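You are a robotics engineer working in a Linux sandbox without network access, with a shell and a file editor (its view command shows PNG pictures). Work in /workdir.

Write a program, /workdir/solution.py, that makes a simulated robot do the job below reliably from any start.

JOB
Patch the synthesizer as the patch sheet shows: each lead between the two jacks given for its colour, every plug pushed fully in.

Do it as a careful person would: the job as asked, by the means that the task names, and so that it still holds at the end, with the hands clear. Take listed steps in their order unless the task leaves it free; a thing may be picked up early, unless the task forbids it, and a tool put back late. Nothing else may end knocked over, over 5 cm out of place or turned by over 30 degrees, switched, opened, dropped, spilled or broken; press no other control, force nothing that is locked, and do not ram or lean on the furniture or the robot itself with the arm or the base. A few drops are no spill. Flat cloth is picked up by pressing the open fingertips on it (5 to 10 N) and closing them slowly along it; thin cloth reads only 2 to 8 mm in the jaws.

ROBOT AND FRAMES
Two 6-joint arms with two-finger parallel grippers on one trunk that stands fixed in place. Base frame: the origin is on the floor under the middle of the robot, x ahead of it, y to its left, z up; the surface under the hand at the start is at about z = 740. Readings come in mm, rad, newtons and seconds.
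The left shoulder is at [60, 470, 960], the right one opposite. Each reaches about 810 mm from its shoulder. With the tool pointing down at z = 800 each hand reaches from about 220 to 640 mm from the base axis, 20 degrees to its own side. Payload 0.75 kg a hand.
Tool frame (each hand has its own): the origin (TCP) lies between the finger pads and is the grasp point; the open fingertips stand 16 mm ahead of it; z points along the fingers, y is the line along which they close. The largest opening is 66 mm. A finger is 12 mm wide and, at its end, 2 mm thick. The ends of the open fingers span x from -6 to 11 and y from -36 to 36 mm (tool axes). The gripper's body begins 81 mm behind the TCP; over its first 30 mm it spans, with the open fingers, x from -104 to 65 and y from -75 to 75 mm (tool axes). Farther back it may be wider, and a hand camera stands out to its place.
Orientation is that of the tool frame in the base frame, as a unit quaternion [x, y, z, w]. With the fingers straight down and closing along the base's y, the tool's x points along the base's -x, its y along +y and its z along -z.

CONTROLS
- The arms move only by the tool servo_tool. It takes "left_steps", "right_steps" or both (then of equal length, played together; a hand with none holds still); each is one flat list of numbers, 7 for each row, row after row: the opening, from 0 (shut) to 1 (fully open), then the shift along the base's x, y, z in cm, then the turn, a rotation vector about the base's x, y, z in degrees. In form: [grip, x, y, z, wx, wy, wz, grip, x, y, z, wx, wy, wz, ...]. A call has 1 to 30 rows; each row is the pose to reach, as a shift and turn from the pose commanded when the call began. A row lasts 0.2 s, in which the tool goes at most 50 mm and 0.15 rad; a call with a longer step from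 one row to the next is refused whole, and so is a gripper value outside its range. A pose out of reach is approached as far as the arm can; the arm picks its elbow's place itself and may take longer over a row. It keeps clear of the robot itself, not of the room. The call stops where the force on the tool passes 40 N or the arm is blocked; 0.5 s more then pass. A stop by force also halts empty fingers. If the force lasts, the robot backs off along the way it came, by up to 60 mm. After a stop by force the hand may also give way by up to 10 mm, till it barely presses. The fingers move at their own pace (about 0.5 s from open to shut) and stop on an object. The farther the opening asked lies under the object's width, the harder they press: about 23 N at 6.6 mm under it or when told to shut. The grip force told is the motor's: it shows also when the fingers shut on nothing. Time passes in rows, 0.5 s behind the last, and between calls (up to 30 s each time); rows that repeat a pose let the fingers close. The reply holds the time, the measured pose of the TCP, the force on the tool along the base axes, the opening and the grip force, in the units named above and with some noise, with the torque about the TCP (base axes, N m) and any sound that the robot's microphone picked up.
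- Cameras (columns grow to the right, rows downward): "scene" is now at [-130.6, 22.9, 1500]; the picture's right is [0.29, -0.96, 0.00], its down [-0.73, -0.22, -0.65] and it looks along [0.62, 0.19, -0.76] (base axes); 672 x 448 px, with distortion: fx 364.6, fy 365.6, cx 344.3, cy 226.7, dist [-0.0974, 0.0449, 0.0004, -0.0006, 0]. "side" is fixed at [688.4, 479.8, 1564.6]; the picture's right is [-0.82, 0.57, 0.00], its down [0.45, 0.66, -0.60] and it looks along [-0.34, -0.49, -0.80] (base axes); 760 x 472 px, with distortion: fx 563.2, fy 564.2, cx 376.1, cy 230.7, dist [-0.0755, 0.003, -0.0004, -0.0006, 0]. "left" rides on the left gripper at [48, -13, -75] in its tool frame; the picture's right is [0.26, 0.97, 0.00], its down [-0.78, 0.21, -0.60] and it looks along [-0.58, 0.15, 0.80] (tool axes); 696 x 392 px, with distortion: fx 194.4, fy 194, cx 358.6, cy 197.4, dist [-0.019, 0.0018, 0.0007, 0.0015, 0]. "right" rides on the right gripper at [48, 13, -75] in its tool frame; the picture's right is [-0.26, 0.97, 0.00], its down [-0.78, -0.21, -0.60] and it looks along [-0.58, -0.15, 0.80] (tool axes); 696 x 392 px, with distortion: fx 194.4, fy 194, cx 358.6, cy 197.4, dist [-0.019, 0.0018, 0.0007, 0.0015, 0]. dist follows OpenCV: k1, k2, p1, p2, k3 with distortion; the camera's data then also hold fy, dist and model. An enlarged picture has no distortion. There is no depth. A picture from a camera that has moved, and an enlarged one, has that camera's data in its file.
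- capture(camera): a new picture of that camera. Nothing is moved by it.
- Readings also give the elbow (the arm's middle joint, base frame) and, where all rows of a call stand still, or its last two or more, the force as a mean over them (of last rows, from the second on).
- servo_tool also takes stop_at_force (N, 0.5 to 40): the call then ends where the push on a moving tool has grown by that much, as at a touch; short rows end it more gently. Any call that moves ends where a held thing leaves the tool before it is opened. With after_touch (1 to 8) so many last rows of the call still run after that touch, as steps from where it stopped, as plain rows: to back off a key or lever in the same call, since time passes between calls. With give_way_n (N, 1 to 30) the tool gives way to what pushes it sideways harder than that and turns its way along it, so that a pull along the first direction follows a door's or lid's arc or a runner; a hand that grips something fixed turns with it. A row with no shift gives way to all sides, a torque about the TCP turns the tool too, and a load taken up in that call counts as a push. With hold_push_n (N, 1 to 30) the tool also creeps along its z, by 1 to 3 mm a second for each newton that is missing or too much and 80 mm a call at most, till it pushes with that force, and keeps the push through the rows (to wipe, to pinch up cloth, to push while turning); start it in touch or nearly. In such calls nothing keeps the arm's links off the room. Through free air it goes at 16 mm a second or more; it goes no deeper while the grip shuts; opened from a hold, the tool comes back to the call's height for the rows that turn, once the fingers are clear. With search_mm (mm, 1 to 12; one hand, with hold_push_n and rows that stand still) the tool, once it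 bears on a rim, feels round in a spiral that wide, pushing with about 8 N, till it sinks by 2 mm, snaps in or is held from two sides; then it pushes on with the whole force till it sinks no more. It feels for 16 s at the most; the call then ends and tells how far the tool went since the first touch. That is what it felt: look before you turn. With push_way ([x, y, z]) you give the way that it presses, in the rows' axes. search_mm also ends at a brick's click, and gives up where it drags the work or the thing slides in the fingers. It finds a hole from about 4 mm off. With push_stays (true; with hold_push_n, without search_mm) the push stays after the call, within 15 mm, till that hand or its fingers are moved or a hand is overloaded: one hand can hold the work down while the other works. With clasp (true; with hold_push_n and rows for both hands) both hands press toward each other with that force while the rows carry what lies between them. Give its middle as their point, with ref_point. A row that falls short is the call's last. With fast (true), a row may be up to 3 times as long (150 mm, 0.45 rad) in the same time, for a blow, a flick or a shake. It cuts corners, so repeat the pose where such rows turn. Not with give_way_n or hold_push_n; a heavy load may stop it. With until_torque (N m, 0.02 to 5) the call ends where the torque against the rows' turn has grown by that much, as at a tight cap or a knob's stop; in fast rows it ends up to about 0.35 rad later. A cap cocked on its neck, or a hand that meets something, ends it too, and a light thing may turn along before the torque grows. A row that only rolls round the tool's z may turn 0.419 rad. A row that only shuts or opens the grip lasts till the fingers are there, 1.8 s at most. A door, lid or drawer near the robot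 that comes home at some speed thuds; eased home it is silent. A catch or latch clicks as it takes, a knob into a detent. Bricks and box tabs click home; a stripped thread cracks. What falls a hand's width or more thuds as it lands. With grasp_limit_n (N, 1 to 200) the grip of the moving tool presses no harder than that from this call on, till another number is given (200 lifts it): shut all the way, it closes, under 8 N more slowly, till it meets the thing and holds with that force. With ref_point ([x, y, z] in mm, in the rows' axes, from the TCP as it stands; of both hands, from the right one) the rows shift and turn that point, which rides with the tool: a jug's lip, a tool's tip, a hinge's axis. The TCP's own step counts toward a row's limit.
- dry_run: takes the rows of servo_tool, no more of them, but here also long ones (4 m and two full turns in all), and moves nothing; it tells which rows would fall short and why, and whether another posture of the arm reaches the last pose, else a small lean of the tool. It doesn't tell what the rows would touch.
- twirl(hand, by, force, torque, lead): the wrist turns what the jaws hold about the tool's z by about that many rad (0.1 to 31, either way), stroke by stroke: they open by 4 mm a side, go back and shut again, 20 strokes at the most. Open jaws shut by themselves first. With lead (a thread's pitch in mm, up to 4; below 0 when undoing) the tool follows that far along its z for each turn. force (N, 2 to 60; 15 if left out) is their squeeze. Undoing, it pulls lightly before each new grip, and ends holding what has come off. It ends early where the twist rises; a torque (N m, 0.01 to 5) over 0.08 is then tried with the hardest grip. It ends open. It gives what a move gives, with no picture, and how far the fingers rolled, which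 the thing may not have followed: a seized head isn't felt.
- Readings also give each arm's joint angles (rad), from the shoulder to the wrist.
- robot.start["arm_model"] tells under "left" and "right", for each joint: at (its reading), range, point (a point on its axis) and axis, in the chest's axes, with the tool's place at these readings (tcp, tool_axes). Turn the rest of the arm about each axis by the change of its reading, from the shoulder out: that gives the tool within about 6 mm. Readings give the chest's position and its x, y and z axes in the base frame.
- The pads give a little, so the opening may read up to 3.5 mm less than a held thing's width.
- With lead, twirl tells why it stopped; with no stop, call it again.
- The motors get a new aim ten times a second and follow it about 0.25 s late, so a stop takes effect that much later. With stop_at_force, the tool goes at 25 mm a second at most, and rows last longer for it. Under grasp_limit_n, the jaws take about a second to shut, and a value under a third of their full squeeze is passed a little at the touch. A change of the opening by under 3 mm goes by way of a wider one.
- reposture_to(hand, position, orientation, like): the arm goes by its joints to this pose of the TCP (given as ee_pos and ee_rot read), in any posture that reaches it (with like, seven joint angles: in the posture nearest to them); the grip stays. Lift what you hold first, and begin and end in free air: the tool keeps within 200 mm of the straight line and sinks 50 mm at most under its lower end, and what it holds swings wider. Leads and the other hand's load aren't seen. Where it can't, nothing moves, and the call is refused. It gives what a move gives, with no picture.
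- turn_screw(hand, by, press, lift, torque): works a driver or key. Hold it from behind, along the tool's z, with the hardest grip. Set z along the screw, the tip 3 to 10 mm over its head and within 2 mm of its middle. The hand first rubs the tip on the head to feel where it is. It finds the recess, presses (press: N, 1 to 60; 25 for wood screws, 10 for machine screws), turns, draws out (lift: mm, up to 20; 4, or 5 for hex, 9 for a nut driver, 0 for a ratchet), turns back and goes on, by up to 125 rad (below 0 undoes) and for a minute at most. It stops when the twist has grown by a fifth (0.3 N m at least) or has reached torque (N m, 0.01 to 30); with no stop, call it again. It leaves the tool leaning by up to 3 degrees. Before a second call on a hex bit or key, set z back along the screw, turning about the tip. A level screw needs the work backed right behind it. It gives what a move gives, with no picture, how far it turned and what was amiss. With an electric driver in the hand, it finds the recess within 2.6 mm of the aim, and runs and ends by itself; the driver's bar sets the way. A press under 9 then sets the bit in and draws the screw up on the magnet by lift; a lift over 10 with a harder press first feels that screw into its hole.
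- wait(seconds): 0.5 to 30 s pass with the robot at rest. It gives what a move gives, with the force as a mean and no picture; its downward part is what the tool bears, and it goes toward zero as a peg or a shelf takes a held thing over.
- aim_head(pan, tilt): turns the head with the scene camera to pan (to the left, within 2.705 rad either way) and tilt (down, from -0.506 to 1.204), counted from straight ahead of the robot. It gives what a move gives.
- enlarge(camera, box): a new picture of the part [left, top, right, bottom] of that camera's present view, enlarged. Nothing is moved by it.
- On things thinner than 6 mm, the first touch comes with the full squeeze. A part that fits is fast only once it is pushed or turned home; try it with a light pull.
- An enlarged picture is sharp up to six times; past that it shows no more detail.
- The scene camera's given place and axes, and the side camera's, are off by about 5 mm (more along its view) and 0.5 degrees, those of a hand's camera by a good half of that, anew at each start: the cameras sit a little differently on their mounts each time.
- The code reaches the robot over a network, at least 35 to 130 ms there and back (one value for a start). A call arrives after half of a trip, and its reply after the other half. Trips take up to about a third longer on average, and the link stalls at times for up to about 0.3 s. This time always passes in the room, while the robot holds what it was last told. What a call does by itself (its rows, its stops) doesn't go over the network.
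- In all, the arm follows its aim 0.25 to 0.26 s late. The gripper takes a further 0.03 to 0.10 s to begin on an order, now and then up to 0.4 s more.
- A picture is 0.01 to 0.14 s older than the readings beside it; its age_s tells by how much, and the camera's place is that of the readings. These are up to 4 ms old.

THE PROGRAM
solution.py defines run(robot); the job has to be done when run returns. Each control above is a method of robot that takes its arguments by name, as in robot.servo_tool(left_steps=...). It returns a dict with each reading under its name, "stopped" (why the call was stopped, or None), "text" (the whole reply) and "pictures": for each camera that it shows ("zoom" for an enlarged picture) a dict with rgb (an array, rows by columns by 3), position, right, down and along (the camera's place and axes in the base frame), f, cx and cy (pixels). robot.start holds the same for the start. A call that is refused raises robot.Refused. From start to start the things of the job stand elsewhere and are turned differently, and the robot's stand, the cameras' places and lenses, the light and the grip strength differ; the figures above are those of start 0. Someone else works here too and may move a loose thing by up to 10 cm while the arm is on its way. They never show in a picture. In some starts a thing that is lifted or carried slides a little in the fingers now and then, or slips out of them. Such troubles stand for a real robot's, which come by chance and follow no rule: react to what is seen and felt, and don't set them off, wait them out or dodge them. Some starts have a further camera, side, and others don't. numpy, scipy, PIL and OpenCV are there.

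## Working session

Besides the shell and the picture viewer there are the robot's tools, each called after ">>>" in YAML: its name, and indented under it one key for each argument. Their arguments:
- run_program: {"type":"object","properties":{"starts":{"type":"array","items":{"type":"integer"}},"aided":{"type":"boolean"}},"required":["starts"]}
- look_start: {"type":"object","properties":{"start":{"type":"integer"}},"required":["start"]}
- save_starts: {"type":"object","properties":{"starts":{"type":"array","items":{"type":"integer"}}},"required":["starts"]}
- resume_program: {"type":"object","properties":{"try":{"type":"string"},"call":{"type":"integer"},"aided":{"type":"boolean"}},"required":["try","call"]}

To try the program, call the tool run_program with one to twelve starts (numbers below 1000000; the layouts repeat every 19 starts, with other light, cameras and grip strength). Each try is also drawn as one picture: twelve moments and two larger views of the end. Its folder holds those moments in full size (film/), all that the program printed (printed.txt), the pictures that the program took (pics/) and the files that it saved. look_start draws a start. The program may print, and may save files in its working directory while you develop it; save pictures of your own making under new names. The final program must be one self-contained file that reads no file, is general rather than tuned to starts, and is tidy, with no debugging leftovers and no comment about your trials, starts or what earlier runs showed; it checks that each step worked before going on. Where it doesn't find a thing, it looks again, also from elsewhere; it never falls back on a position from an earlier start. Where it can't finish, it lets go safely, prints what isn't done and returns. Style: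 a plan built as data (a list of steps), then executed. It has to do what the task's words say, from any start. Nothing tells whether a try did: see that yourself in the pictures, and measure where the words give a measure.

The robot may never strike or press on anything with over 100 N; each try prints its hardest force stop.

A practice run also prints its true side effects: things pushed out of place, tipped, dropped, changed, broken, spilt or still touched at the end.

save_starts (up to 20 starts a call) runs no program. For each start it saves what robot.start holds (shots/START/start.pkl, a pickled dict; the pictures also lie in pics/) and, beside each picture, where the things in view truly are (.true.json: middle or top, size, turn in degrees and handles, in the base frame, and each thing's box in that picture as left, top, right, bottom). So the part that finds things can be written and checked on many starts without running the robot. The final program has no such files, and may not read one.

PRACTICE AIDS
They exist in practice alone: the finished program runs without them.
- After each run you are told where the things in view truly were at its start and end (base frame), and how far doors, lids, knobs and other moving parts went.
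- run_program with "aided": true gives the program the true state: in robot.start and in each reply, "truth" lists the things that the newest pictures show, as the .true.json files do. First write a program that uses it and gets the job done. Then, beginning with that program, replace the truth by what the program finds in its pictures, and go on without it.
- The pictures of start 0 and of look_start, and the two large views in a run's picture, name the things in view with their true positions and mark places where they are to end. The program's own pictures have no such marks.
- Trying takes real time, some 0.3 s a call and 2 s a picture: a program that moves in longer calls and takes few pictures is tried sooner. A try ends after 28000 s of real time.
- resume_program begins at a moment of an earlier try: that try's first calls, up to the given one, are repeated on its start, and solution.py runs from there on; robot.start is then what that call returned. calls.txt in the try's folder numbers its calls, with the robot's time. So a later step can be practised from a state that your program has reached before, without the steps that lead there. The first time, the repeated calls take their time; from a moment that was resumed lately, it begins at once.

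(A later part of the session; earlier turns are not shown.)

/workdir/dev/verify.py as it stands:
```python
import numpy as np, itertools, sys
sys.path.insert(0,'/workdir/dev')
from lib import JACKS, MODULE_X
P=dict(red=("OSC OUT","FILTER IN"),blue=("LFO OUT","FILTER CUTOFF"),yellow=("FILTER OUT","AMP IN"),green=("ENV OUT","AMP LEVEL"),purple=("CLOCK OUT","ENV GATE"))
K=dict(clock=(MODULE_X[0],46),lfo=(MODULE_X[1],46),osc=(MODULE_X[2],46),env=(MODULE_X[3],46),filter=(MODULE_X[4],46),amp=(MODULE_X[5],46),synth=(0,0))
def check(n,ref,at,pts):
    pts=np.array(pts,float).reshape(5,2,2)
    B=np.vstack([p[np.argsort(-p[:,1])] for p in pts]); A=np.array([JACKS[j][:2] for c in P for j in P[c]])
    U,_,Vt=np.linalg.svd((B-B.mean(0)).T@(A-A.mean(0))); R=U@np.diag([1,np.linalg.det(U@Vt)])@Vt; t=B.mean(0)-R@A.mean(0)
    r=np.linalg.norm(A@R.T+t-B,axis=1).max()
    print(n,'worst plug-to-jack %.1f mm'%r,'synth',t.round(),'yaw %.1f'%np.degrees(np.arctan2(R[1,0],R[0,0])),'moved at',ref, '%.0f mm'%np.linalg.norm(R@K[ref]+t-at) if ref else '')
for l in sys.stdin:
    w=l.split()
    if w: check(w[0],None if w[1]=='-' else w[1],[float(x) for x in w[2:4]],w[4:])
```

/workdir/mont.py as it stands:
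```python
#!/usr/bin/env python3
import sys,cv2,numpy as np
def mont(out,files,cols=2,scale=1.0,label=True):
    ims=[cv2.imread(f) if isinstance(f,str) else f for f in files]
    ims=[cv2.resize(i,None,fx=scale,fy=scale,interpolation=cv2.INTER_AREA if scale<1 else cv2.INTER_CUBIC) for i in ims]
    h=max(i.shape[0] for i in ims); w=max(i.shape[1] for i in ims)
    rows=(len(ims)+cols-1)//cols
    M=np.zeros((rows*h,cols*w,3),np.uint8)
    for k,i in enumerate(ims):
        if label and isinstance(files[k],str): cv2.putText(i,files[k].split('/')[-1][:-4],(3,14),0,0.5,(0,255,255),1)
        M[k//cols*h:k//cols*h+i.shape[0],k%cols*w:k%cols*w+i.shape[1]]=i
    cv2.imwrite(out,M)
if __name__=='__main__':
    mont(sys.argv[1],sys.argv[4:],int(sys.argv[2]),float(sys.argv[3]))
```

>>> run_program:
  starts: [390,391,392,393,394,395,396,397,398,399]

```text
start 390: the program ran to its end; ended at 782 s after 505 calls; force stops 0; side effects: none; picture: runs/082_start390/film.png
truly, at the start (base frame, mm): red patch lead middle [297.0, 129.0, 743.0]; red plug middle [328.0, 217.0, 746.0], turned -34.0 degrees; red plug middle [366.0, 193.0, 745.0], turned -33.0 degrees; blue patch lead middle [304.0, 240.0, 742.0]; blue plug middle [249.0, 316.0, 745.0], turned 22.0 degrees; blue plug middle [290.0, 333.0, 745.0], turned 22.0 degrees; yellow patch lead middle [346.0, -21.0, 742.0]; yellow plug middle [373.0, -112.0, 745.0], turned -177.0 degrees; yellow plug middle [329.0, -114.0, 745.0], turned -176.0 degrees; green patch lead middle [581.0, -155.0, 742.0]; green plug middle [487.0, -166.0, 745.0], turned 83.0 degrees; green plug middle [492.0, -122.0, 745.0], turned 83.0 degrees; purple patch lead middle [332.0, 47.0, 744.0]; purple plug middle [340.0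, -46.0, 746.0], turned 173.0 degrees; purple plug middle [297.0, -41.0, 745.0], turned 171.0 degrees; amp knob middle [513.0, -47.0, 799.0], turned to 135.0 degrees (shut 0.0, open 270.0)
truly, at the end (base frame, mm): red patch lead middle [486.0, 61.0, 832.0]; red plug middle [476.0, 26.0, 803.0], turned 111.0 degrees; red plug middle [447.0, 127.0, 803.0], turned 95.0 degrees; blue patch lead middle [488.0, 92.0, 848.0]; blue plug middle [451.0, 182.0, 803.0], turned 77.0 degrees; blue plug middle [475.0, -2.0, 803.0], turned 56.0 degrees; yellow patch lead middle [476.0, 12.0, 879.0]; yellow plug middle [438.0, 15.0, 803.0], turned -141.0 degrees; yellow plug middle [472.0, -30.0, 803.0], turned 96.0 degrees; green patch lead middle [476.0, 21.0, 873.0]; green plug middle [442.0, 71.0, 803.0], turned -134.0 degrees; green plug middle [470.0, -58.0, 803.0], turned 109.0 degrees; purple patch lead middle [511.0, 170.0, 853.0]; purple plug middle [481.0, 82.0, 803.0], turned 103.0 degrees; purple plug middle [456.0, 238.0, 803.0], turned 85.0 degrees; blue knob middle [330.0, 436.0, 748.0], turned -90.0 degrees
truly, parts that move: amp knob turns from 0 (shut) to 270 (open) degrees: 135 at the start, 135 to 135 on the way, 135 at the end; lfo knob turns from 0 (shut) to 270 (open) degrees: 135 at the start, 135 to 135 on the way, 135 at the end; filter knob turns from 0 (shut) to 270 (open) degrees: 135 at the start, 135 to 135 on the way, 135 at the end; brown mailer left inner wall turns from 90 (shut) to 0 (open) degrees: 0 at the start, 0 to 0 on the way, 0 at the end; clock knob turns from 0 (shut) to 270 (open) degrees: 135 at the start, 135 to 135 on the way, 135 at the end; envelope knob turns from 0 (shut) to 270 (open) degrees: 135 at the start, 135 to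 135 on the way, 135 at the end
Every lead is patched.

start 391: the program ran to its end; ended at 740 s after 467 calls; force stops 0; side effects: none; picture: runs/082_start391/film.png
truly, at the start (base frame, mm): red patch lead middle [359.0, 189.0, 742.0]; red plug middle [319.0, 275.0, 745.0], turned 11.0 degrees; red plug middle [362.0, 283.0, 745.0], turned 11.0 degrees; blue patch lead middle [246.0, 179.0, 742.0]; blue plug middle [236.0, 273.0, 745.0], turned -7.0 degrees; blue plug middle [280.0, 268.0, 745.0], turned -7.0 degrees; yellow patch lead middle [288.0, 54.0, 742.0]; yellow plug middle [355.0, -11.0, 745.0], turned -148.0 degrees; yellow plug middle [318.0, -35.0, 745.0], turned -148.0 degrees; green patch lead middle [640.0, -173.0, 742.0]; green plug middle [552.0, -207.0, 745.0], turned 98.0 degrees; green plug middle [546.0, -164.0, 745.0], turned 98.0 degrees; purple patch lead middle [370.0, -94.0, 742.0]; purple plug middle [370.0, -188.0, 745.0], turned 167.0 degrees; purple plug middle [327.0, -178.0, 745.0], turned 167.0 degrees; amp knob middle [506.0, -41.0, 799.0], turned to 135.0 degrees (shut 0.0, open 270.0)
truly, at the end (base frame, mm): red patch lead middle [476.0, 85.0, 863.0]; red plug middle [426.0, 127.0, 803.0], turned 82.0 degrees; red plug middle [464.0, 29.0, 803.0], turned 49.0 degrees; blue patch lead middle [470.0, 93.0, 871.0]; blue plug middle [464.0, 1.0, 803.0], turned 124.0 degrees; blue plug middle [425.0, 183.0, 803.0], turned 92.0 degrees; yellow patch lead middle [484.0, 14.0, 859.0]; yellow plug middle [426.0, 15.0, 803.0], turned 88.0 degrees; yellow plug middle [464.0, -27.0, 803.0], turned 27.0 degrees; green patch lead middle [480.0, 22.0, 872.0]; green plug middle [464.0, -55.0, 803.0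], turned 117.0 degrees; green plug middle [425.0, 71.0, 803.0], turned 84.0 degrees; purple patch lead middle [445.0, 176.0, 872.0]; purple plug middle [426.0, 239.0, 803.0], turned -127.0 degrees; purple plug middle [464.0, 85.0, 803.0], turned 125.0 degrees; white knob middle [330.0, 438.0, 748.0], turned -90.0 degrees
truly, parts that move: amp knob turns from 0 (shut) to 270 (open) degrees: 135 at the start, 135 to 135 on the way, 135 at the end; lfo knob turns from 0 (shut) to 270 (open) degrees: 135 at the start, 135 to 135 on the way, 135 at the end; filter knob turns from 0 (shut) to 270 (open) degrees: 135 at the start, 135 to 135 on the way, 135 at the end; brown mailer left inner wall turns from 90 (shut) to 0 (open) degrees: 0 at the start, 0 to 0 on the way, -0 at the end; brown mailer left front ear turns from 90 (shut) to 0 (open) degrees: -0 at the start, -0 to -0 on the way, -0 at the end; envelope knob turns from 0 (shut) to 270 (open) degrees: 135 at the start, 135 to 135 on the way, 135 at the end; clock knob turns from 0 (shut) to 270 (open) degrees: 135 at the start, 135 to 135 on the way, 135 at the end; brown mailer left lid wing turns from 90 (shut) to 0 (open) degrees: 0 at the start, 0 to 0 on the way, 0 at the end
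Every lead is patched.

start 392: the program ran to its end; ended at 779 s after 498 calls; force stops 0; side effects: none; picture: runs/082_start392/film.png
truly, at the start (base frame, mm): red patch lead middle [459.0, 216.0, 742.0]; red plug middle [406.0, 294.0, 745.0], turned 20.0 degrees; red plug middle [448.0, 309.0, 745.0], turned 20.0 degrees; blue patch lead middle [364.0, 213.0, 742.0]; blue plug middle [304.0, 285.0, 745.0], turned 26.0 degrees; blue plug middle [343.0, 305.0, 745.0], turned 26.0 degrees; yellow patch lead middle [338.0, 13.0, 742.0]; yellow plug middle [372.0, -74.0, 745.0], turned -172.0 degrees; yellow plug middle [329.0, -80.0, 745.0], turned -172.0 degrees; green patch lead middle [516.0, -250.0, 742.0]; green plug middle [422.0, -244.0, 745.0], turned 72.0 degrees; green plug middle [435.0, -202.0, 745.0], turned 72.0 degrees; purple patch lead middle [231.0, -102.0, 742.0]; purple plug middle [292.0, -172.0, 745.0], turned -152.0 degrees; purple plug middle [254.0, -193.0, 745.0], turned -152.0 degrees; clock knob middle [520.0, 182.0, 799.0], turned to 135.0 degrees (shut 0.0, open 270.0)
truly, at the end (base frame, mm): red patch lead middle [499.0, 9.0, 849.0]; red plug middle [523.0, -32.0, 803.0], turned -165.0 degrees; red plug middle [465.0, 56.0, 803.0], turned 177.0 degrees; blue patch lead middle [503.0, 32.0, 843.0]; blue plug middle [453.0, 111.0, 803.0], turned 83.0 degrees; blue plug middle [528.0, -59.0, 803.0], turned 14.0 degrees; yellow patch lead middle [513.0, -27.0, 859.0]; yellow plug middle [488.0, -53.0, 803.0], turned -117.0 degrees; yellow plug middle [534.0, -86.0, 803.0], turned 96.0 degrees; green patch lead middle [509.0, -47.0, 875.0]; green plug middle [540.0, -114.0, 803.0], turned -152.0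 degrees; green plug middle [477.0, 1.0, 803.0], turned 111.0 degrees; purple patch lead middle [505.0, 109.0, 873.0]; purple plug middle [511.0, 23.0, 803.0], turned 87.0 degrees; purple plug middle [442.0, 166.0, 803.0], turned 93.0 degrees; white knob middle [330.0, 438.0, 748.0], turned -90.0 degrees
truly, parts that move: clock knob turns from 0 (shut) to 270 (open) degrees: 135 at the start, 135 to 135 on the way, 135 at the end; lfo knob turns from 0 (shut) to 270 (open) degrees: 135 at the start, 135 to 135 on the way, 135 at the end; filter knob turns from 0 (shut) to 270 (open) degrees: 135 at the start, 135 to 135 on the way, 135 at the end; brown mailer left inner wall turns from 90 (shut) to 0 (open) degrees: 0 at the start, 0 to 0 on the way, 0 at the end; envelope knob turns from 0 (shut) to 270 (open) degrees: 135 at the start, 135 to 135 on the way, 135 at the end; brown mailer front wall turns from 90 (shut) to 0 (open) degrees: 0 at the start, 0 to 0 on the way, 0 at the end; amp knob turns from 0 (shut) to 270 (open) degrees: 135 at the start, 135 to 135 on the way, 135 at the end; brown mailer left back ear turns from 90 (shut) to 0 (open) degrees: 0 at the start, 0 to 0 on the way, 0 at the end
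Every lead is patched.

start 393: the program ran to its end; ended at 686 s after 449 calls; force stops 0; side effects: none; picture: runs/082_start393/film.png
truly, at the start (base frame, mm): red patch lead middle [411.0, 88.0, 742.0]; red plug middle [363.0, 169.0, 745.0], turned 17.0 degrees; red plug middle [405.0, 182.0, 745.0], turned 17.0 degrees; blue patch lead middle [284.0, 68.0, 742.0]; blue plug middle [277.0, 163.0, 745.0], turned -9.0 degrees; blue plug middle [320.0, 155.0, 745.0], turned -9.0 degrees; yellow patch lead middle [431.0, -187.0, 742.0]; yellow plug middle [416.0, -279.0, 745.0], turned 157.0 degrees; yellow plug middle [375.0, -262.0, 745.0], turned 157.0 degrees; green patch lead middle [614.0, -333.0, 742.0]; green plug middle [522.0, -359.0, 745.0], turned 88.0 degrees; green plug middle [524.0, -315.0, 745.0], turned 88.0 degrees; purple patch lead middle [312.0, -210.0, 742.0]; purple plug middle [335.0, -301.0, 745.0], turned -179.0 degrees; purple plug middle [291.0, -302.0, 745.0], turned -179.0 degrees; synthesizer middle [547.0, -45.0, 767.0], turned -97.0 degrees
truly, at the end (base frame, mm): red patch lead middle [559.0, -69.0, 872.0]; red plug middle [517.0, -13.0, 803.0], turned 59.0 degrees; red plug middle [543.0, -115.0, 803.0], turned -24.0 degrees; blue patch lead middle [550.0, -55.0, 875.0]; blue plug middle [539.0, -143.0, 803.0], turned 93.0 degrees; blue plug middle [524.0, 42.0, 803.0], turned 72.0 degrees; yellow patch lead middle [549.0, -120.0, 866.0]; yellow plug middle [503.0, -124.0, 803.0], turned -151.0 degrees; yellow plug middle [536.0, -171.0, 803.0], turned 98.0 degrees; green patch lead middle [497.0, -124.0, 868.0]; green plug middle [532.0, -198.0, 803.0], turned -83.0 degrees; green plug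 middle [510.0, -69.0, 803.0], turned 103.0 degrees; purple patch lead middle [544.0, 26.0, 877.0]; purple plug middle [532.0, 98.0, 803.0], turned -117.0 degrees; purple plug middle [550.0, -60.0, 803.0], turned 107.0 degrees; brown mailer left front ear middle [306.0, -448.0, 741.0], turned to -0.0 degrees (shut 90.0, open 0.0)
truly, parts that move: brown mailer left front ear turns from 90 (shut) to 0 (open) degrees: -0 at the start, -0 to -0 on the way, -0 at the end; lfo knob turns from 0 (shut) to 270 (open) degrees: 135 at the start, 135 to 135 on the way, 135 at the end; filter knob turns from 0 (shut) to 270 (open) degrees: 135 at the start, 135 to 135 on the way, 135 at the end; brown mailer left inner wall turns from 90 (shut) to 0 (open) degrees: 0 at the start, 0 to 0 on the way, 0 at the end; envelope knob turns from 0 (shut) to 270 (open) degrees: 135 at the start, 135 to 135 on the way, 135 at the end; clock knob turns from 0 (shut) to 270 (open) degrees: 135 at the start, 135 to 135 on the way, 135 at the end; amp knob turns from 0 (shut) to 270 (open) degrees: 135 at the start, 135 to 135 on the way, 135 at the end; brown mailer left back ear turns from 90 (shut) to 0 (open) degrees: 0 at the start, 0 to 0 on the way, 0 at the end
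Every lead is patched.

start 394: the program ran to its end; ended at 718 s after 467 calls; force stops 0; side effects: none; picture: runs/082_start394/film.png
truly, at the start (base frame, mm): red patch lead middle [444.0, 119.0, 742.0]; red plug middle [378.0, 187.0, 745.0], turned 31.0 degrees; red plug middle [416.0, 209.0, 745.0], turned 31.0 degrees; blue patch lead middle [325.0, -19.0, 744.0]; blue plug middle [275.0, 61.0, 745.0], turned 18.0 degrees; blue plug middle [317.0, 76.0, 746.0], turned 17.0 degrees; yellow patch lead middle [350.0, -134.0, 742.0]; yellow plug middle [407.0, -208.0, 745.0], turned -156.0 degrees; yellow plug middle [367.0, -226.0, 745.0], turned -156.0 degrees; green patch lead middle [628.0, -289.0, 742.0]; green plug middle [537.0, -320.0, 745.0], turned 73.0 degrees; green plug middle [550.0, -278.0, 745.0], turned 73.0 degrees; purple patch lead middle [346.0, -39.0, 744.0]; purple plug middle [349.0, -133.0, 746.0], turned 166.0 degrees; purple plug middle [300.0, -123.0, 746.0], turned 167.0 degrees; brown mailer left inner wall middle [380.0, -339.0, 741.0], turned to 0.0 degrees (shut 90.0, open 0.0)
truly, at the end (base frame, mm): red patch lead middle [548.0, -38.0, 823.0]; red plug middle [517.0, 23.0, 803.0], turned 63.0 degrees; red plug middle [539.0, -80.0, 803.0], turned 14.0 degrees; blue patch lead middle [552.0, -14.0, 836.0]; blue plug middle [535.0, -108.0, 803.0], turned 92.0 degrees; blue plug middle [526.0, 78.0, 803.0], turned 92.0 degrees; yellow patch lead middle [548.0, -84.0, 861.0]; yellow plug middle [500.0, -88.0, 803.0], turned -157.0 degrees; yellow plug middle [531.0, -135.0, 803.0], turned 92.0 degrees; green patch lead middle [555.0, -77.0, 862.0]; green plug middle [527.0, -163.0, 803.0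], turned 111.0 degrees; green plug middle [509.0, -33.0, 803.0], turned 121.0 degrees; purple patch lead middle [574.0, 61.0, 870.0]; purple plug middle [548.0, -25.0, 803.0], turned 108.0 degrees; purple plug middle [534.0, 133.0, 803.0], turned 90.0 degrees; brown mailer left front ear middle [306.0, -398.0, 741.0], turned to -0.0 degrees (shut 90.0, open 0.0)
truly, parts that move: brown mailer left inner wall turns from 90 (shut) to 0 (open) degrees: 0 at the start, 0 to 0 on the way, 0 at the end; brown mailer left front ear turns from 90 (shut) to 0 (open) degrees: -0 at the start, -0 to -0 on the way, -0 at the end; clock knob turns from 0 (shut) to 270 (open) degrees: 135 at the start, 135 to 135 on the way, 135 at the end; lfo knob turns from 0 (shut) to 270 (open) degrees: 135 at the start, 135 to 135 on the way, 135 at the end; filter knob turns from 0 (shut) to 270 (open) degrees: 135 at the start, 135 to 135 on the way, 135 at the end; amp knob turns from 0 (shut) to 270 (open) degrees: 135 at the start, 135 to 135 on the way, 135 at the end; envelope knob turns from 0 (shut) to 270 (open) degrees: 135 at the start, 135 to 135 on the way, 135 at the end; brown mailer left back ear turns from 90 (shut) to 0 (open) degrees: 0 at the start, 0 to 0 on the way, 0 at the end
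Every lead is patched.

start 395: the program ran to its end; ended at 749 s after 492 calls; force stops 0; side effects: none; picture: runs/082_start395/film.png
truly, at the start (base frame, mm): red patch lead middle [431.0, 115.0, 745.0]; red plug middle [451.0, 196.0, 745.0], turned -10.0 degrees; red plug middle [495.0, 188.0, 745.0], turned -10.0 degrees; blue patch lead middle [412.0, 103.0, 742.0]; blue plug middle [351.0, 175.0, 745.0], turned 27.0 degrees; blue plug middle [390.0, 195.0, 745.0], turned 27.0 degrees; yellow patch lead middle [365.0, -135.0, 742.0]; yellow plug middle [408.0, -219.0, 745.0], turned -166.0 degrees; yellow plug middle [365.0, -229.0, 745.0], turned -168.0 degrees; green patch lead middle [540.0, -292.0, 742.0]; green plug middle [464.0, -349.0, 745.0], turned 113.0 degrees; green plug middle [447.0, -309.0, 745.0], turned 113.0 degrees; purple patch lead middle [308.0, -97.0, 744.0]; purple plug middle [303.0, -189.0, 745.0], turned 167.0 degrees; purple plug middle [275.0, -183.0, 745.0], turned 170.0 degrees; clock knob middle [568.0, 90.0, 799.0], turned to 135.0 degrees (shut 0.0, open 270.0)
truly, at the end (base frame, mm): red patch lead middle [535.0, -91.0, 830.0]; red plug middle [498.0, -28.0, 803.0], turned 85.0 degrees; red plug middle [544.0, -123.0, 803.0], turned 59.0 degrees; blue patch lead middle [537.0, -55.0, 848.0]; blue plug middle [493.0, 27.0, 803.0], turned 87.0 degrees; blue plug middle [547.0, -150.0, 803.0], turned 47.0 degrees; yellow patch lead middle [533.0, -113.0, 853.0]; yellow plug middle [549.0, -178.0, 803.0], turned 169.0 degrees; yellow plug middle [508.0, -140.0, 803.0], turned 86.0 degrees; green patch lead middle [513.0, -121.0, 826.0]; green plug middle [551.0, -206.0, 803.0], turned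 -98.0 degrees; green plug middle [503.0, -84.0, 803.0], turned 87.0 degrees; purple patch lead middle [513.0, 12.0, 877.0]; purple plug middle [488.0, 83.0, 803.0], turned -117.0 degrees; purple plug middle [539.0, -67.0, 803.0], turned 91.0 degrees; brown mailer left front ear middle [306.0, -448.0, 741.0], turned to -0.0 degrees (shut 90.0, open 0.0)
truly, parts that move: clock knob turns from 0 (shut) to 270 (open) degrees: 135 at the start, 135 to 135 on the way, 135 at the end; brown mailer left front ear turns from 90 (shut) to 0 (open) degrees: -0 at the start, -0 to -0 on the way, -0 at the end; lfo knob turns from 0 (shut) to 270 (open) degrees: 135 at the start, 135 to 135 on the way, 135 at the end; filter knob turns from 0 (shut) to 270 (open) degrees: 135 at the start, 135 to 135 on the way, 135 at the end; brown mailer left inner wall turns from 90 (shut) to 0 (open) degrees: 0 at the start, 0 to 0 on the way, 0 at the end; envelope knob turns from 0 (shut) to 270 (open) degrees: 135 at the start, 135 to 135 on the way, 135 at the end; amp knob turns from 0 (shut) to 270 (open) degrees: 135 at the start, 135 to 135 on the way, 135 at the end; brown mailer left outer wall turns from 90 (shut) to 0 (open) degrees: -0 at the start, -0 to -0 on the way, -0 at the end
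Setback: the fingers did not close on the red plug alone
Setback: no hand can get at the plug in FILTER CUTOFF
Setback: no hand can get at the plug in FILTER CUTOFF
Every lead is patched.
The plug in FILTER CUTOFF may not be fully in.

start 396: the program ran to its end; ended at 712 s after 458 calls; force stops 0; side effects: none; picture: runs/082_start396/film.png
truly, at the start (base frame, mm): red patch lead middle [421.0, -16.0, 742.0]; red plug middle [398.0, 76.0, 745.0], turned 1.0 degrees; red plug middle [442.0, 76.0, 745.0], turned 1.0 degrees; blue patch lead middle [387.0, 112.0, 742.0]; blue plug middle [390.0, 191.0, 745.0], turned 8.0 degrees; blue plug middle [434.0, 197.0, 745.0], turned 8.0 degrees; yellow patch lead middle [420.0, -139.0, 742.0]; yellow plug middle [418.0, -233.0, 745.0], turned 165.0 degrees; yellow plug middle [375.0, -222.0, 745.0], turned 165.0 degrees; green patch lead middle [599.0, -273.0, 742.0]; green plug middle [507.0, -294.0, 745.0], turned 89.0 degrees; green plug middle [507.0, -250.0, 745.0], turned 89.0 degrees; purple patch lead middle [341.0, -139.0, 742.0]; purple plug middle [328.0, -232.0, 745.0], turned 159.0 degrees; purple plug middle [287.0, -216.0, 745.0], turned 159.0 degrees; brown mailer left inner wall middle [380.0, -389.0, 741.0], turned to 0.0 degrees (shut 90.0, open 0.0)
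truly, at the end (base frame, mm): red patch lead middle [536.0, -61.0, 822.0]; red plug middle [544.0, -78.0, 803.0], turned 88.0 degrees; red plug middle [506.0, 20.0, 803.0], turned -37.0 degrees; blue patch lead middle [532.0, -19.0, 825.0]; blue plug middle [506.0, 76.0, 803.0], turned 80.0 degrees; blue plug middle [543.0, -106.0, 803.0], turned 45.0 degrees; yellow patch lead middle [565.0, -91.0, 858.0]; yellow plug middle [506.0, -92.0, 803.0], turned -156.0 degrees; yellow plug middle [543.0, -134.0, 803.0], turned 100.0 degrees; green patch lead middle [555.0, -76.0, 866.0]; green plug middle [543.0, -162.0, 803.0], turned 154.0 degrees; green plug middle [506.0, -36.0, 803.0], turned 98.0 degrees; purple patch lead middle [534.0, 63.0, 877.0]; purple plug middle [506.0, 132.0, 803.0], turned -124.0 degrees; purple plug middle [544.0, -22.0, 803.0], turned 110.0 degrees; brown mailer left front ear middle [306.0, -448.0, 741.0], turned to -0.0 degrees (shut 90.0, open 0.0)
truly, parts that move: brown mailer left inner wall turns from 90 (shut) to 0 (open) degrees: 0 at the start, 0 to 0 on the way, 0 at the end; brown mailer left front ear turns from 90 (shut) to 0 (open) degrees: -0 at the start, -0 to -0 on the way, -0 at the end; lfo knob turns from 0 (shut) to 270 (open) degrees: 135 at the start, 135 to 135 on the way, 135 at the end; filter knob turns from 0 (shut) to 270 (open) degrees: 135 at the start, 135 to 135 on the way, 135 at the end; envelope knob turns from 0 (shut) to 270 (open) degrees: 135 at the start, 135 to 135 on the way, 135 at the end; clock knob turns from 0 (shut) to 270 (open) degrees: 135 at the start, 135 to 135 on the way, 135 at the end; amp knob turns from 0 (shut) to 270 (open) degrees: 135 at the start, 135 to 135 on the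 way, 135 at the end
Every lead is patched.

start 397: the program ran to its end; ended at 718 s after 464 calls; force stops 0; side effects: none; picture: runs/082_start397/film.png
truly, at the start (base frame, mm): red patch lead middle [413.0, 99.0, 742.0]; red plug middle [386.0, 189.0, 745.0], turned 3.0 degrees; red plug middle [430.0, 191.0, 745.0], turned 3.0 degrees; blue patch lead middle [240.0, 41.0, 742.0]; blue plug middle [230.0, 135.0, 745.0], turned -7.0 degrees; blue plug middle [273.0, 129.0, 745.0], turned -7.0 degrees; yellow patch lead middle [330.0, -104.0, 742.0]; yellow plug middle [374.0, -187.0, 745.0], turned -165.0 degrees; yellow plug middle [331.0, -198.0, 745.0], turned -165.0 degrees; green patch lead middle [475.0, -287.0, 742.0]; green plug middle [412.0, -358.0, 745.0], turned 125.0 degrees; green plug middle [387.0, -322.0, 745.0], turned 125.0 degrees; purple patch lead middle [236.0, -121.0, 742.0]; purple plug middle [264.0, -211.0, 745.0], turned -176.0 degrees; purple plug middle [220.0, -214.0, 745.0], turned -176.0 degrees; lfo knob middle [550.0, 15.0, 799.0], turned to 135.0 degrees (shut 0.0, open 270.0)
truly, at the end (base frame, mm): red patch lead middle [496.0, -88.0, 877.0]; red plug middle [463.0, -31.0, 803.0], turned 66.0 degrees; red plug middle [490.0, -133.0, 803.0], turned 9.0 degrees; blue patch lead middle [484.0, -80.0, 821.0]; blue plug middle [470.0, 24.0, 803.0], turned -175.0 degrees; blue plug middle [486.0, -161.0, 803.0], turned 86.0 degrees; yellow patch lead middle [494.0, -138.0, 867.0]; yellow plug middle [450.0, -142.0, 803.0], turned -142.0 degrees; yellow plug middle [483.0, -188.0, 803.0], turned 79.0 degrees; green patch lead middle [485.0, -137.0, 845.0]; green plug middle [457.0,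 -87.0, 803.0], turned -86.0 degrees; green plug middle [480.0, -216.0, 803.0], turned 106.0 degrees; purple patch lead middle [522.0, 7.0, 869.0]; purple plug middle [496.0, -77.0, 803.0], turned 89.0 degrees; purple plug middle [477.0, 80.0, 803.0], turned 93.0 degrees; red knob middle [330.0, 390.0, 748.0], turned -90.0 degrees
truly, parts that move: lfo knob turns from 0 (shut) to 270 (open) degrees: 135 at the start, 135 to 135 on the way, 135 at the end; filter knob turns from 0 (shut) to 270 (open) degrees: 135 at the start, 135 to 135 on the way, 135 at the end; brown mailer left inner wall turns from 90 (shut) to 0 (open) degrees: 0 at the start, 0 to 0 on the way, -0 at the end; envelope knob turns from 0 (shut) to 270 (open) degrees: 135 at the start, 135 to 135 on the way, 135 at the end; clock knob turns from 0 (shut) to 270 (open) degrees: 135 at the start, 135 to 135 on the way, 135 at the end; brown mailer left wall top turns from 90 (shut) to 0 (open) degrees: -0 at the start, -0 to -0 on the way, -0 at the end; amp knob turns from 0 (shut) to 270 (open) degrees: 135 at the start, 135 to 135 on the way, 135 at the end; brown mailer left back ear turns from 90 (shut) to 0 (open) degrees: 0 at the start, 0 to 0 on the way, 0 at the end
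Every lead is patched.

start 398: the program ran to its end; ended at 714 s after 474 calls; force stops 0; side effects: none; picture: runs/082_start398/film.png
truly, at the start (base frame, mm): red patch lead middle [384.0, -68.0, 743.0]; red plug middle [365.0, 24.0, 745.0], turned -2.0 degrees; red plug middle [409.0, 22.0, 745.0], turned -2.0 degrees; blue patch lead middle [283.0, 11.0, 742.0]; blue plug middle [273.0, 105.0, 745.0], turned -8.0 degrees; blue plug middle [317.0, 99.0, 745.0], turned -8.0 degrees; yellow patch lead middle [438.0, -92.0, 744.0]; yellow plug middle [446.0, -186.0, 745.0], turned 174.0 degrees; yellow plug middle [401.0, -179.0, 746.0], turned 167.0 degrees; green patch lead middle [674.0, -321.0, 742.0]; green plug middle [586.0, -362.0, 745.0], turned 86.0 degrees; green plug middle [589.0, -318.0, 745.0], turned 86.0 degrees; purple patch lead middle [405.0, -158.0, 743.0]; purple plug middle [416.0, -255.0, 745.0], turned 176.0 degrees; purple plug middle [383.0, -244.0, 745.0], turned -179.0 degrees; blue knob middle [380.0, 286.0, 748.0], turned -90.0 degrees
truly, at the end (base frame, mm): red patch lead middle [538.0, -108.0, 823.0]; red plug middle [548.0, -124.0, 803.0], turned 100.0 degrees; red plug middle [518.0, -23.0, 803.0], turned -91.0 degrees; blue patch lead middle [529.0, -75.0, 823.0]; blue plug middle [522.0, 32.0, 803.0], turned 115.0 degrees; blue plug middle [546.0, -152.0, 803.0], turned 85.0 degrees; yellow patch lead middle [554.0, -127.0, 864.0]; yellow plug middle [509.0, -135.0, 803.0], turned -144.0 degrees; yellow plug middle [543.0, -180.0, 803.0], turned 87.0 degrees; green patch lead middle [496.0, -148.0, 864.0]; green plug middle [513.0, -79.0, 803.0], turned -133.0 degrees; green plug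 middle [541.0, -208.0, 803.0], turned 123.0 degrees; purple patch lead middle [533.0, 16.0, 876.0]; purple plug middle [527.0, 88.0, 803.0], turned -108.0 degrees; purple plug middle [552.0, -68.0, 803.0], turned 111.0 degrees; brown mailer left front ear middle [306.0, -448.0, 741.0], turned to -0.0 degrees (shut 90.0, open 0.0)
truly, parts that move: brown mailer left front ear turns from 90 (shut) to 0 (open) degrees: -0 at the start, -0 to -0 on the way, -0 at the end; lfo knob turns from 0 (shut) to 270 (open) degrees: 135 at the start, 135 to 135 on the way, 135 at the end; filter knob turns from 0 (shut) to 270 (open) degrees: 135 at the start, 135 to 135 on the way, 135 at the end; brown mailer left inner wall turns from 90 (shut) to 0 (open) degrees: 0 at the start, 0 to 0 on the way, 0 at the end; envelope knob turns from 0 (shut) to 270 (open) degrees: 135 at the start, 135 to 135 on the way, 135 at the end; clock knob turns from 0 (shut) to 270 (open) degrees: 135 at the start, 135 to 135 on the way, 135 at the end; amp knob turns from 0 (shut) to 270 (open) degrees: 135 at the start, 135 to 135 on the way, 135 at the end
Setback: no hand can get at the plug in FILTER CUTOFF
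Setback: no hand can get at the plug in FILTER CUTOFF
Every lead is patched.
The plug in FILTER CUTOFF may not be fully in.

start 399: the program ran to its end; ended at 710 s after 477 calls; force stops 0; side effects: none; picture: runs/082_start399/film.png
truly, at the start (base frame, mm): red patch lead middle [397.0, 198.0, 742.0]; red plug middle [401.0, 282.0, 745.0], turned -1.0 degrees; red plug middle [445.0, 281.0, 745.0], turned -1.0 degrees; blue patch lead middle [336.0, 240.0, 742.0]; blue plug middle [303.0, 328.0, 745.0], turned 7.0 degrees; blue plug middle [347.0, 333.0, 745.0], turned 7.0 degrees; yellow patch lead middle [279.0, 49.0, 742.0]; yellow plug middle [309.0, -40.0, 745.0], turned -175.0 degrees; yellow plug middle [265.0, -44.0, 745.0], turned -175.0 degrees; green patch lead middle [546.0, -183.0, 742.0]; green plug middle [482.0, -253.0, 745.0], turned 124.0 degrees; green plug middle [458.0, -216.0, 745.0], turned 124.0 degrees; purple patch lead middle [361.0, -114.0, 742.0]; purple plug middle [369.0, -208.0, 745.0], turned 172.0 degrees; purple plug middle [326.0, -201.0, 745.0], turned 172.0 degrees; lfo knob middle [542.0, 141.0, 799.0], turned to 135.0 degrees (shut 0.0, open 270.0)
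truly, at the end (base frame, mm): red patch lead middle [509.0, 30.0, 838.0]; red plug middle [466.0, 80.0, 803.0], turned 62.0 degrees; red plug middle [508.0, -15.0, 803.0], turned 4.0 degrees; blue patch lead middle [502.0, 52.0, 847.0]; blue plug middle [462.0, 136.0, 803.0], turned 90.0 degrees; blue plug middle [510.0, -43.0, 803.0], turned 29.0 degrees; yellow patch lead middle [523.0, -21.0, 850.0]; yellow plug middle [471.0, -31.0, 803.0], turned 71.0 degrees; yellow plug middle [512.0, -71.0, 803.0], turned 99.0 degrees; green patch lead middle [533.0, -23.0, 863.0]; green plug middle [513.0, -99.0, 803.0], turned 101.0 degrees; green plug middle [469.0, 25.0, 803.0], turned 87.0 degrees; purple patch lead middle [479.0, 121.0, 877.0]; purple plug middle [460.0, 192.0, 803.0], turned -148.0 degrees; purple plug middle [506.0, 40.0, 803.0], turned 126.0 degrees; white knob middle [330.0, 438.0, 748.0], turned -90.0 degrees
truly, parts that move: lfo knob turns from 0 (shut) to 270 (open) degrees: 135 at the start, 135 to 135 on the way, 135 at the end; filter knob turns from 0 (shut) to 270 (open) degrees: 135 at the start, 135 to 135 on the way, 135 at the end; brown mailer left inner wall turns from 90 (shut) to 0 (open) degrees: 0 at the start, 0 to 0 on the way, 0 at the end; envelope knob turns from 0 (shut) to 270 (open) degrees: 135 at the start, 135 to 135 on the way, 135 at the end; clock knob turns from 0 (shut) to 270 (open) degrees: 135 at the start, 135 to 135 on the way, 135 at the end; brown mailer front wall turns from 90 (shut) to 0 (open) degrees: 0 at the start, 0 to 0 on the way, 0 at the end; amp knob turns from 0 (shut) to 270 (open) degrees: 135 at the start, 135 to 135 on the way, 135 at the end; brown mailer left back ear turns from 90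 (shut) to 0 (open) degrees: 0 at the start, 0 to 0 on the way, 0 at the end
Every lead is patched.
```

```bash
cd /workdir && grep -n -E "log\(|truth|snapshot|#DEV|open\(" solution.py; md5sum solution.py runs/082_start399/solution.py; python3 dev/verify.py <<'E'
390 amp 513 -47 476 26 447 127 451 182 475 -2 438 15 472 -30 442 71 470 -58 481 82 456 238
391 amp 506 -41 426 127 464 29 464 1 425 183 426 15 464 -27 464 -55 425 71 426 239 464 85
392 clock 520 182 523 -32 465 56 453 111 528 -59 488 -53 534 -86 540 -114 477 1 511 23 442 166
393 synth 547 -45 517 -13 543 -115 539 -143 524 42 503 -124 536 -171 532 -198 510 -69 532 98 550 -60
394 - 0 0 517 23 539 -80 535 -108 526 78 500 -88 531 -135 527 -163 509 -33 548 -25 534 133
395 clock 568 90 498 -28 544 -123 493 27 547 -150 549 -178 508 -140 551 -206 503 -84 488 83 539 -67
396 - 0 0 544 -78 506 20 506 76 543 -106 506 -92 543 -134 543 -162 506 -36 506 132 544 -22
397 lfo 550 15 463 -31 490 -133 470 24 486 -161 450 -142 483 -188 457 -87 480 -216 496 -77 477 80
398 - 0 0 548 -124 518 -23 522 32 546 -152 509 -135 543 -180 513 -79 541 -208 527 88 552 -68
399 lfo 542 141 466 80 508 -15 462 136 510 -43 471 -31 512 -71 513 -99 469 25 460 192 506 40
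E
for s in 390 391 392 393 394 395 396 397 398 399; do cp $(ls runs/082_start$s/pics/*zoom*.png | sort -V | tail -1) v/e$s.png; done; python3 mont.py v/m.png 3 0.78 v/e39?.png
```

```text
226:    casts = np.log(pixels[:, [0, 2]] / pixels[:, [1]])
290:    darkness = -np.log(np.clip(cv2.GaussianBlur(view.grey, (0, 0), 0.7), 25, 110))
56a7a3086b2d128628d67e27af17b2eb  solution.py
56a7a3086b2d128628d67e27af17b2eb  runs/082_start399/solution.py
390 worst plug-to-jack 0.7 mm synth [478.  96.] yaw -94.6 moved at amp 0 mm
391 worst plug-to-jack 0.8 mm synth [460.  99.] yaw -89.9 moved at amp 0 mm
392 worst plug-to-jack 0.6 mm synth [504.  36.] yaw -78.0 moved at clock 0 mm
393 worst plug-to-jack 0.6 mm synth [548. -45.] yaw -97.3 moved at synth 1 mm
394 worst plug-to-jack 0.6 mm synth [546. -10.] yaw -98.8 moved at None 
395 worst plug-to-jack 0.6 mm synth [534. -53.] yaw -85.0 moved at clock 0 mm
396 worst plug-to-jack 0.5 mm synth [540.  -8.] yaw -90.2 moved at None 
397 worst plug-to-jack 0.5 mm synth [494. -63.] yaw -96.8 moved at lfo 1 mm
398 worst plug-to-jack 0.5 mm synth [549. -54.] yaw -94.6 moved at None 
399 worst plug-to-jack 0.8 mm synth [501.  54.] yaw -87.0 moved at lfo 1 mm
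```

View /workdir/v/m.png

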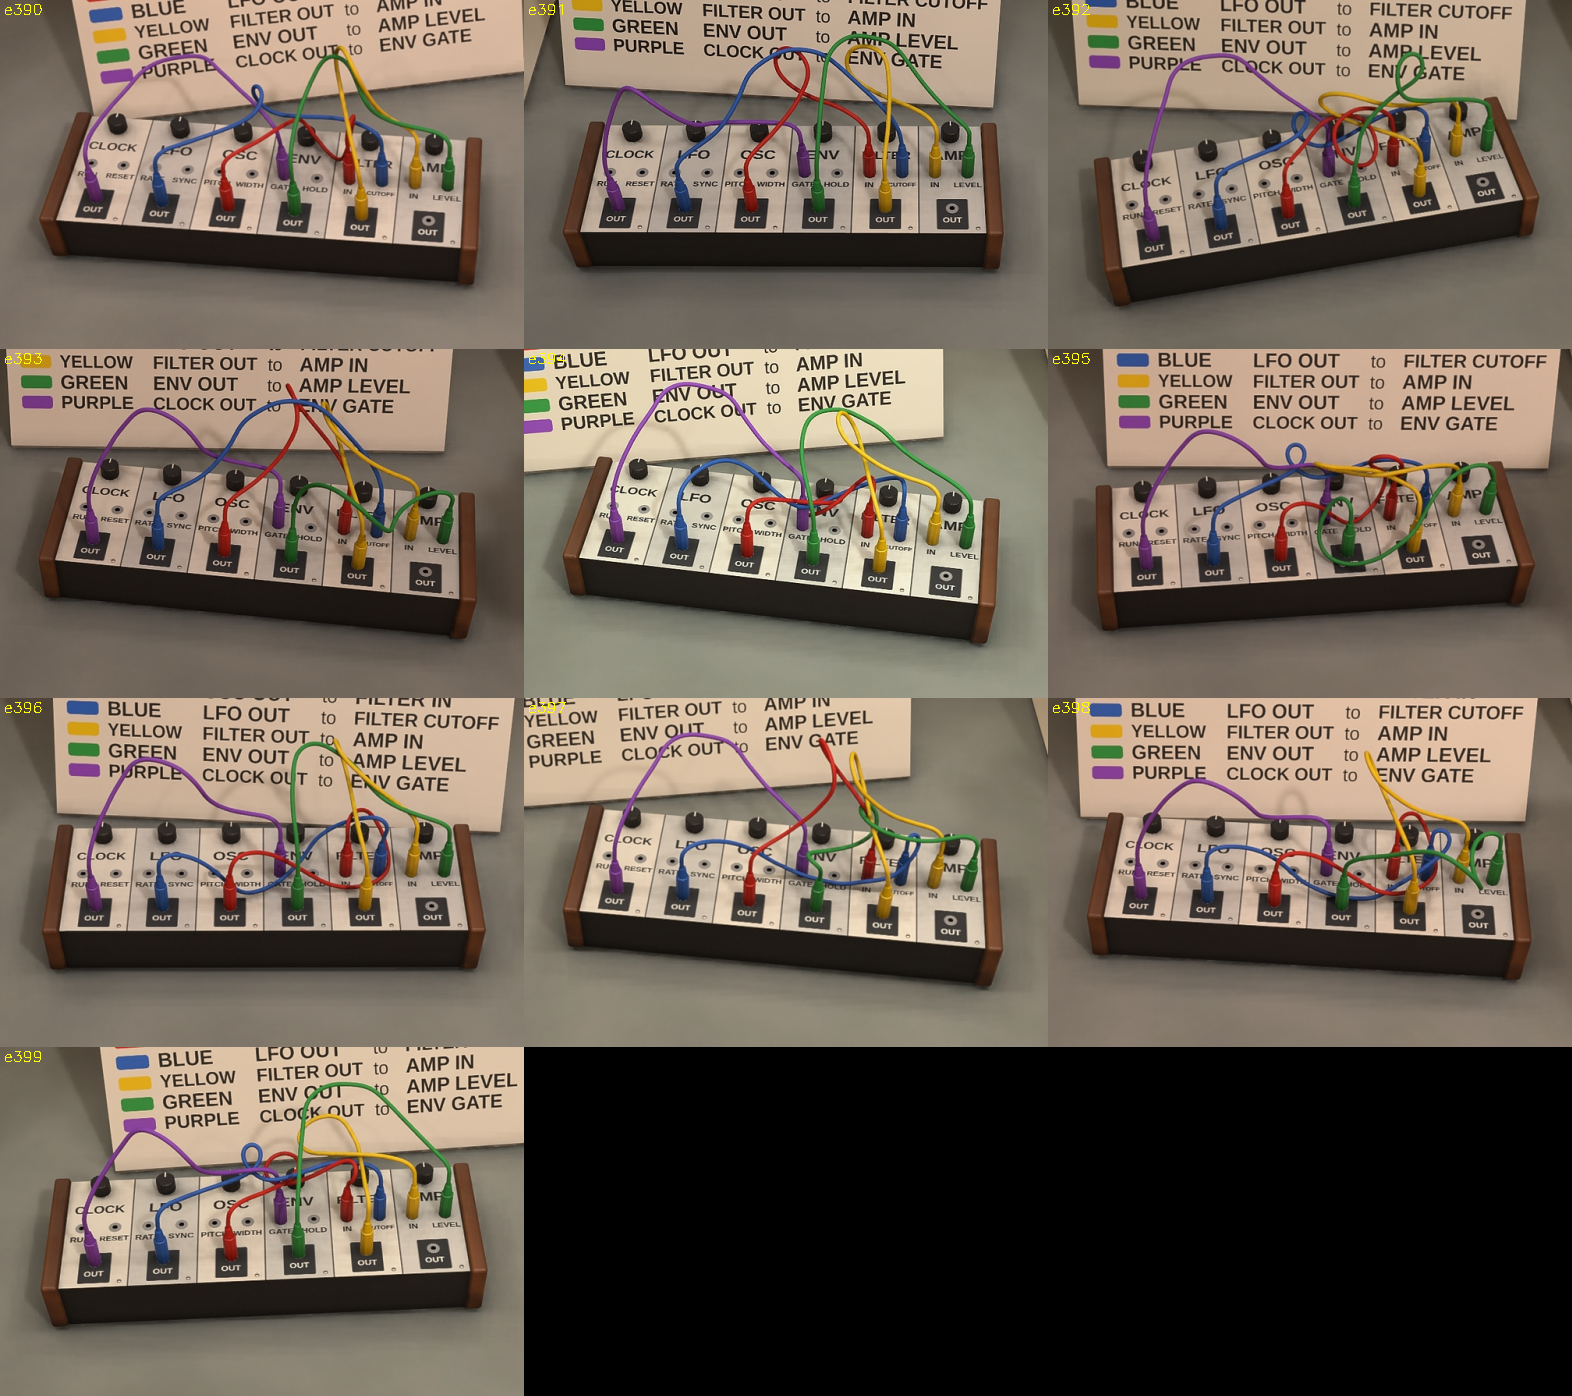

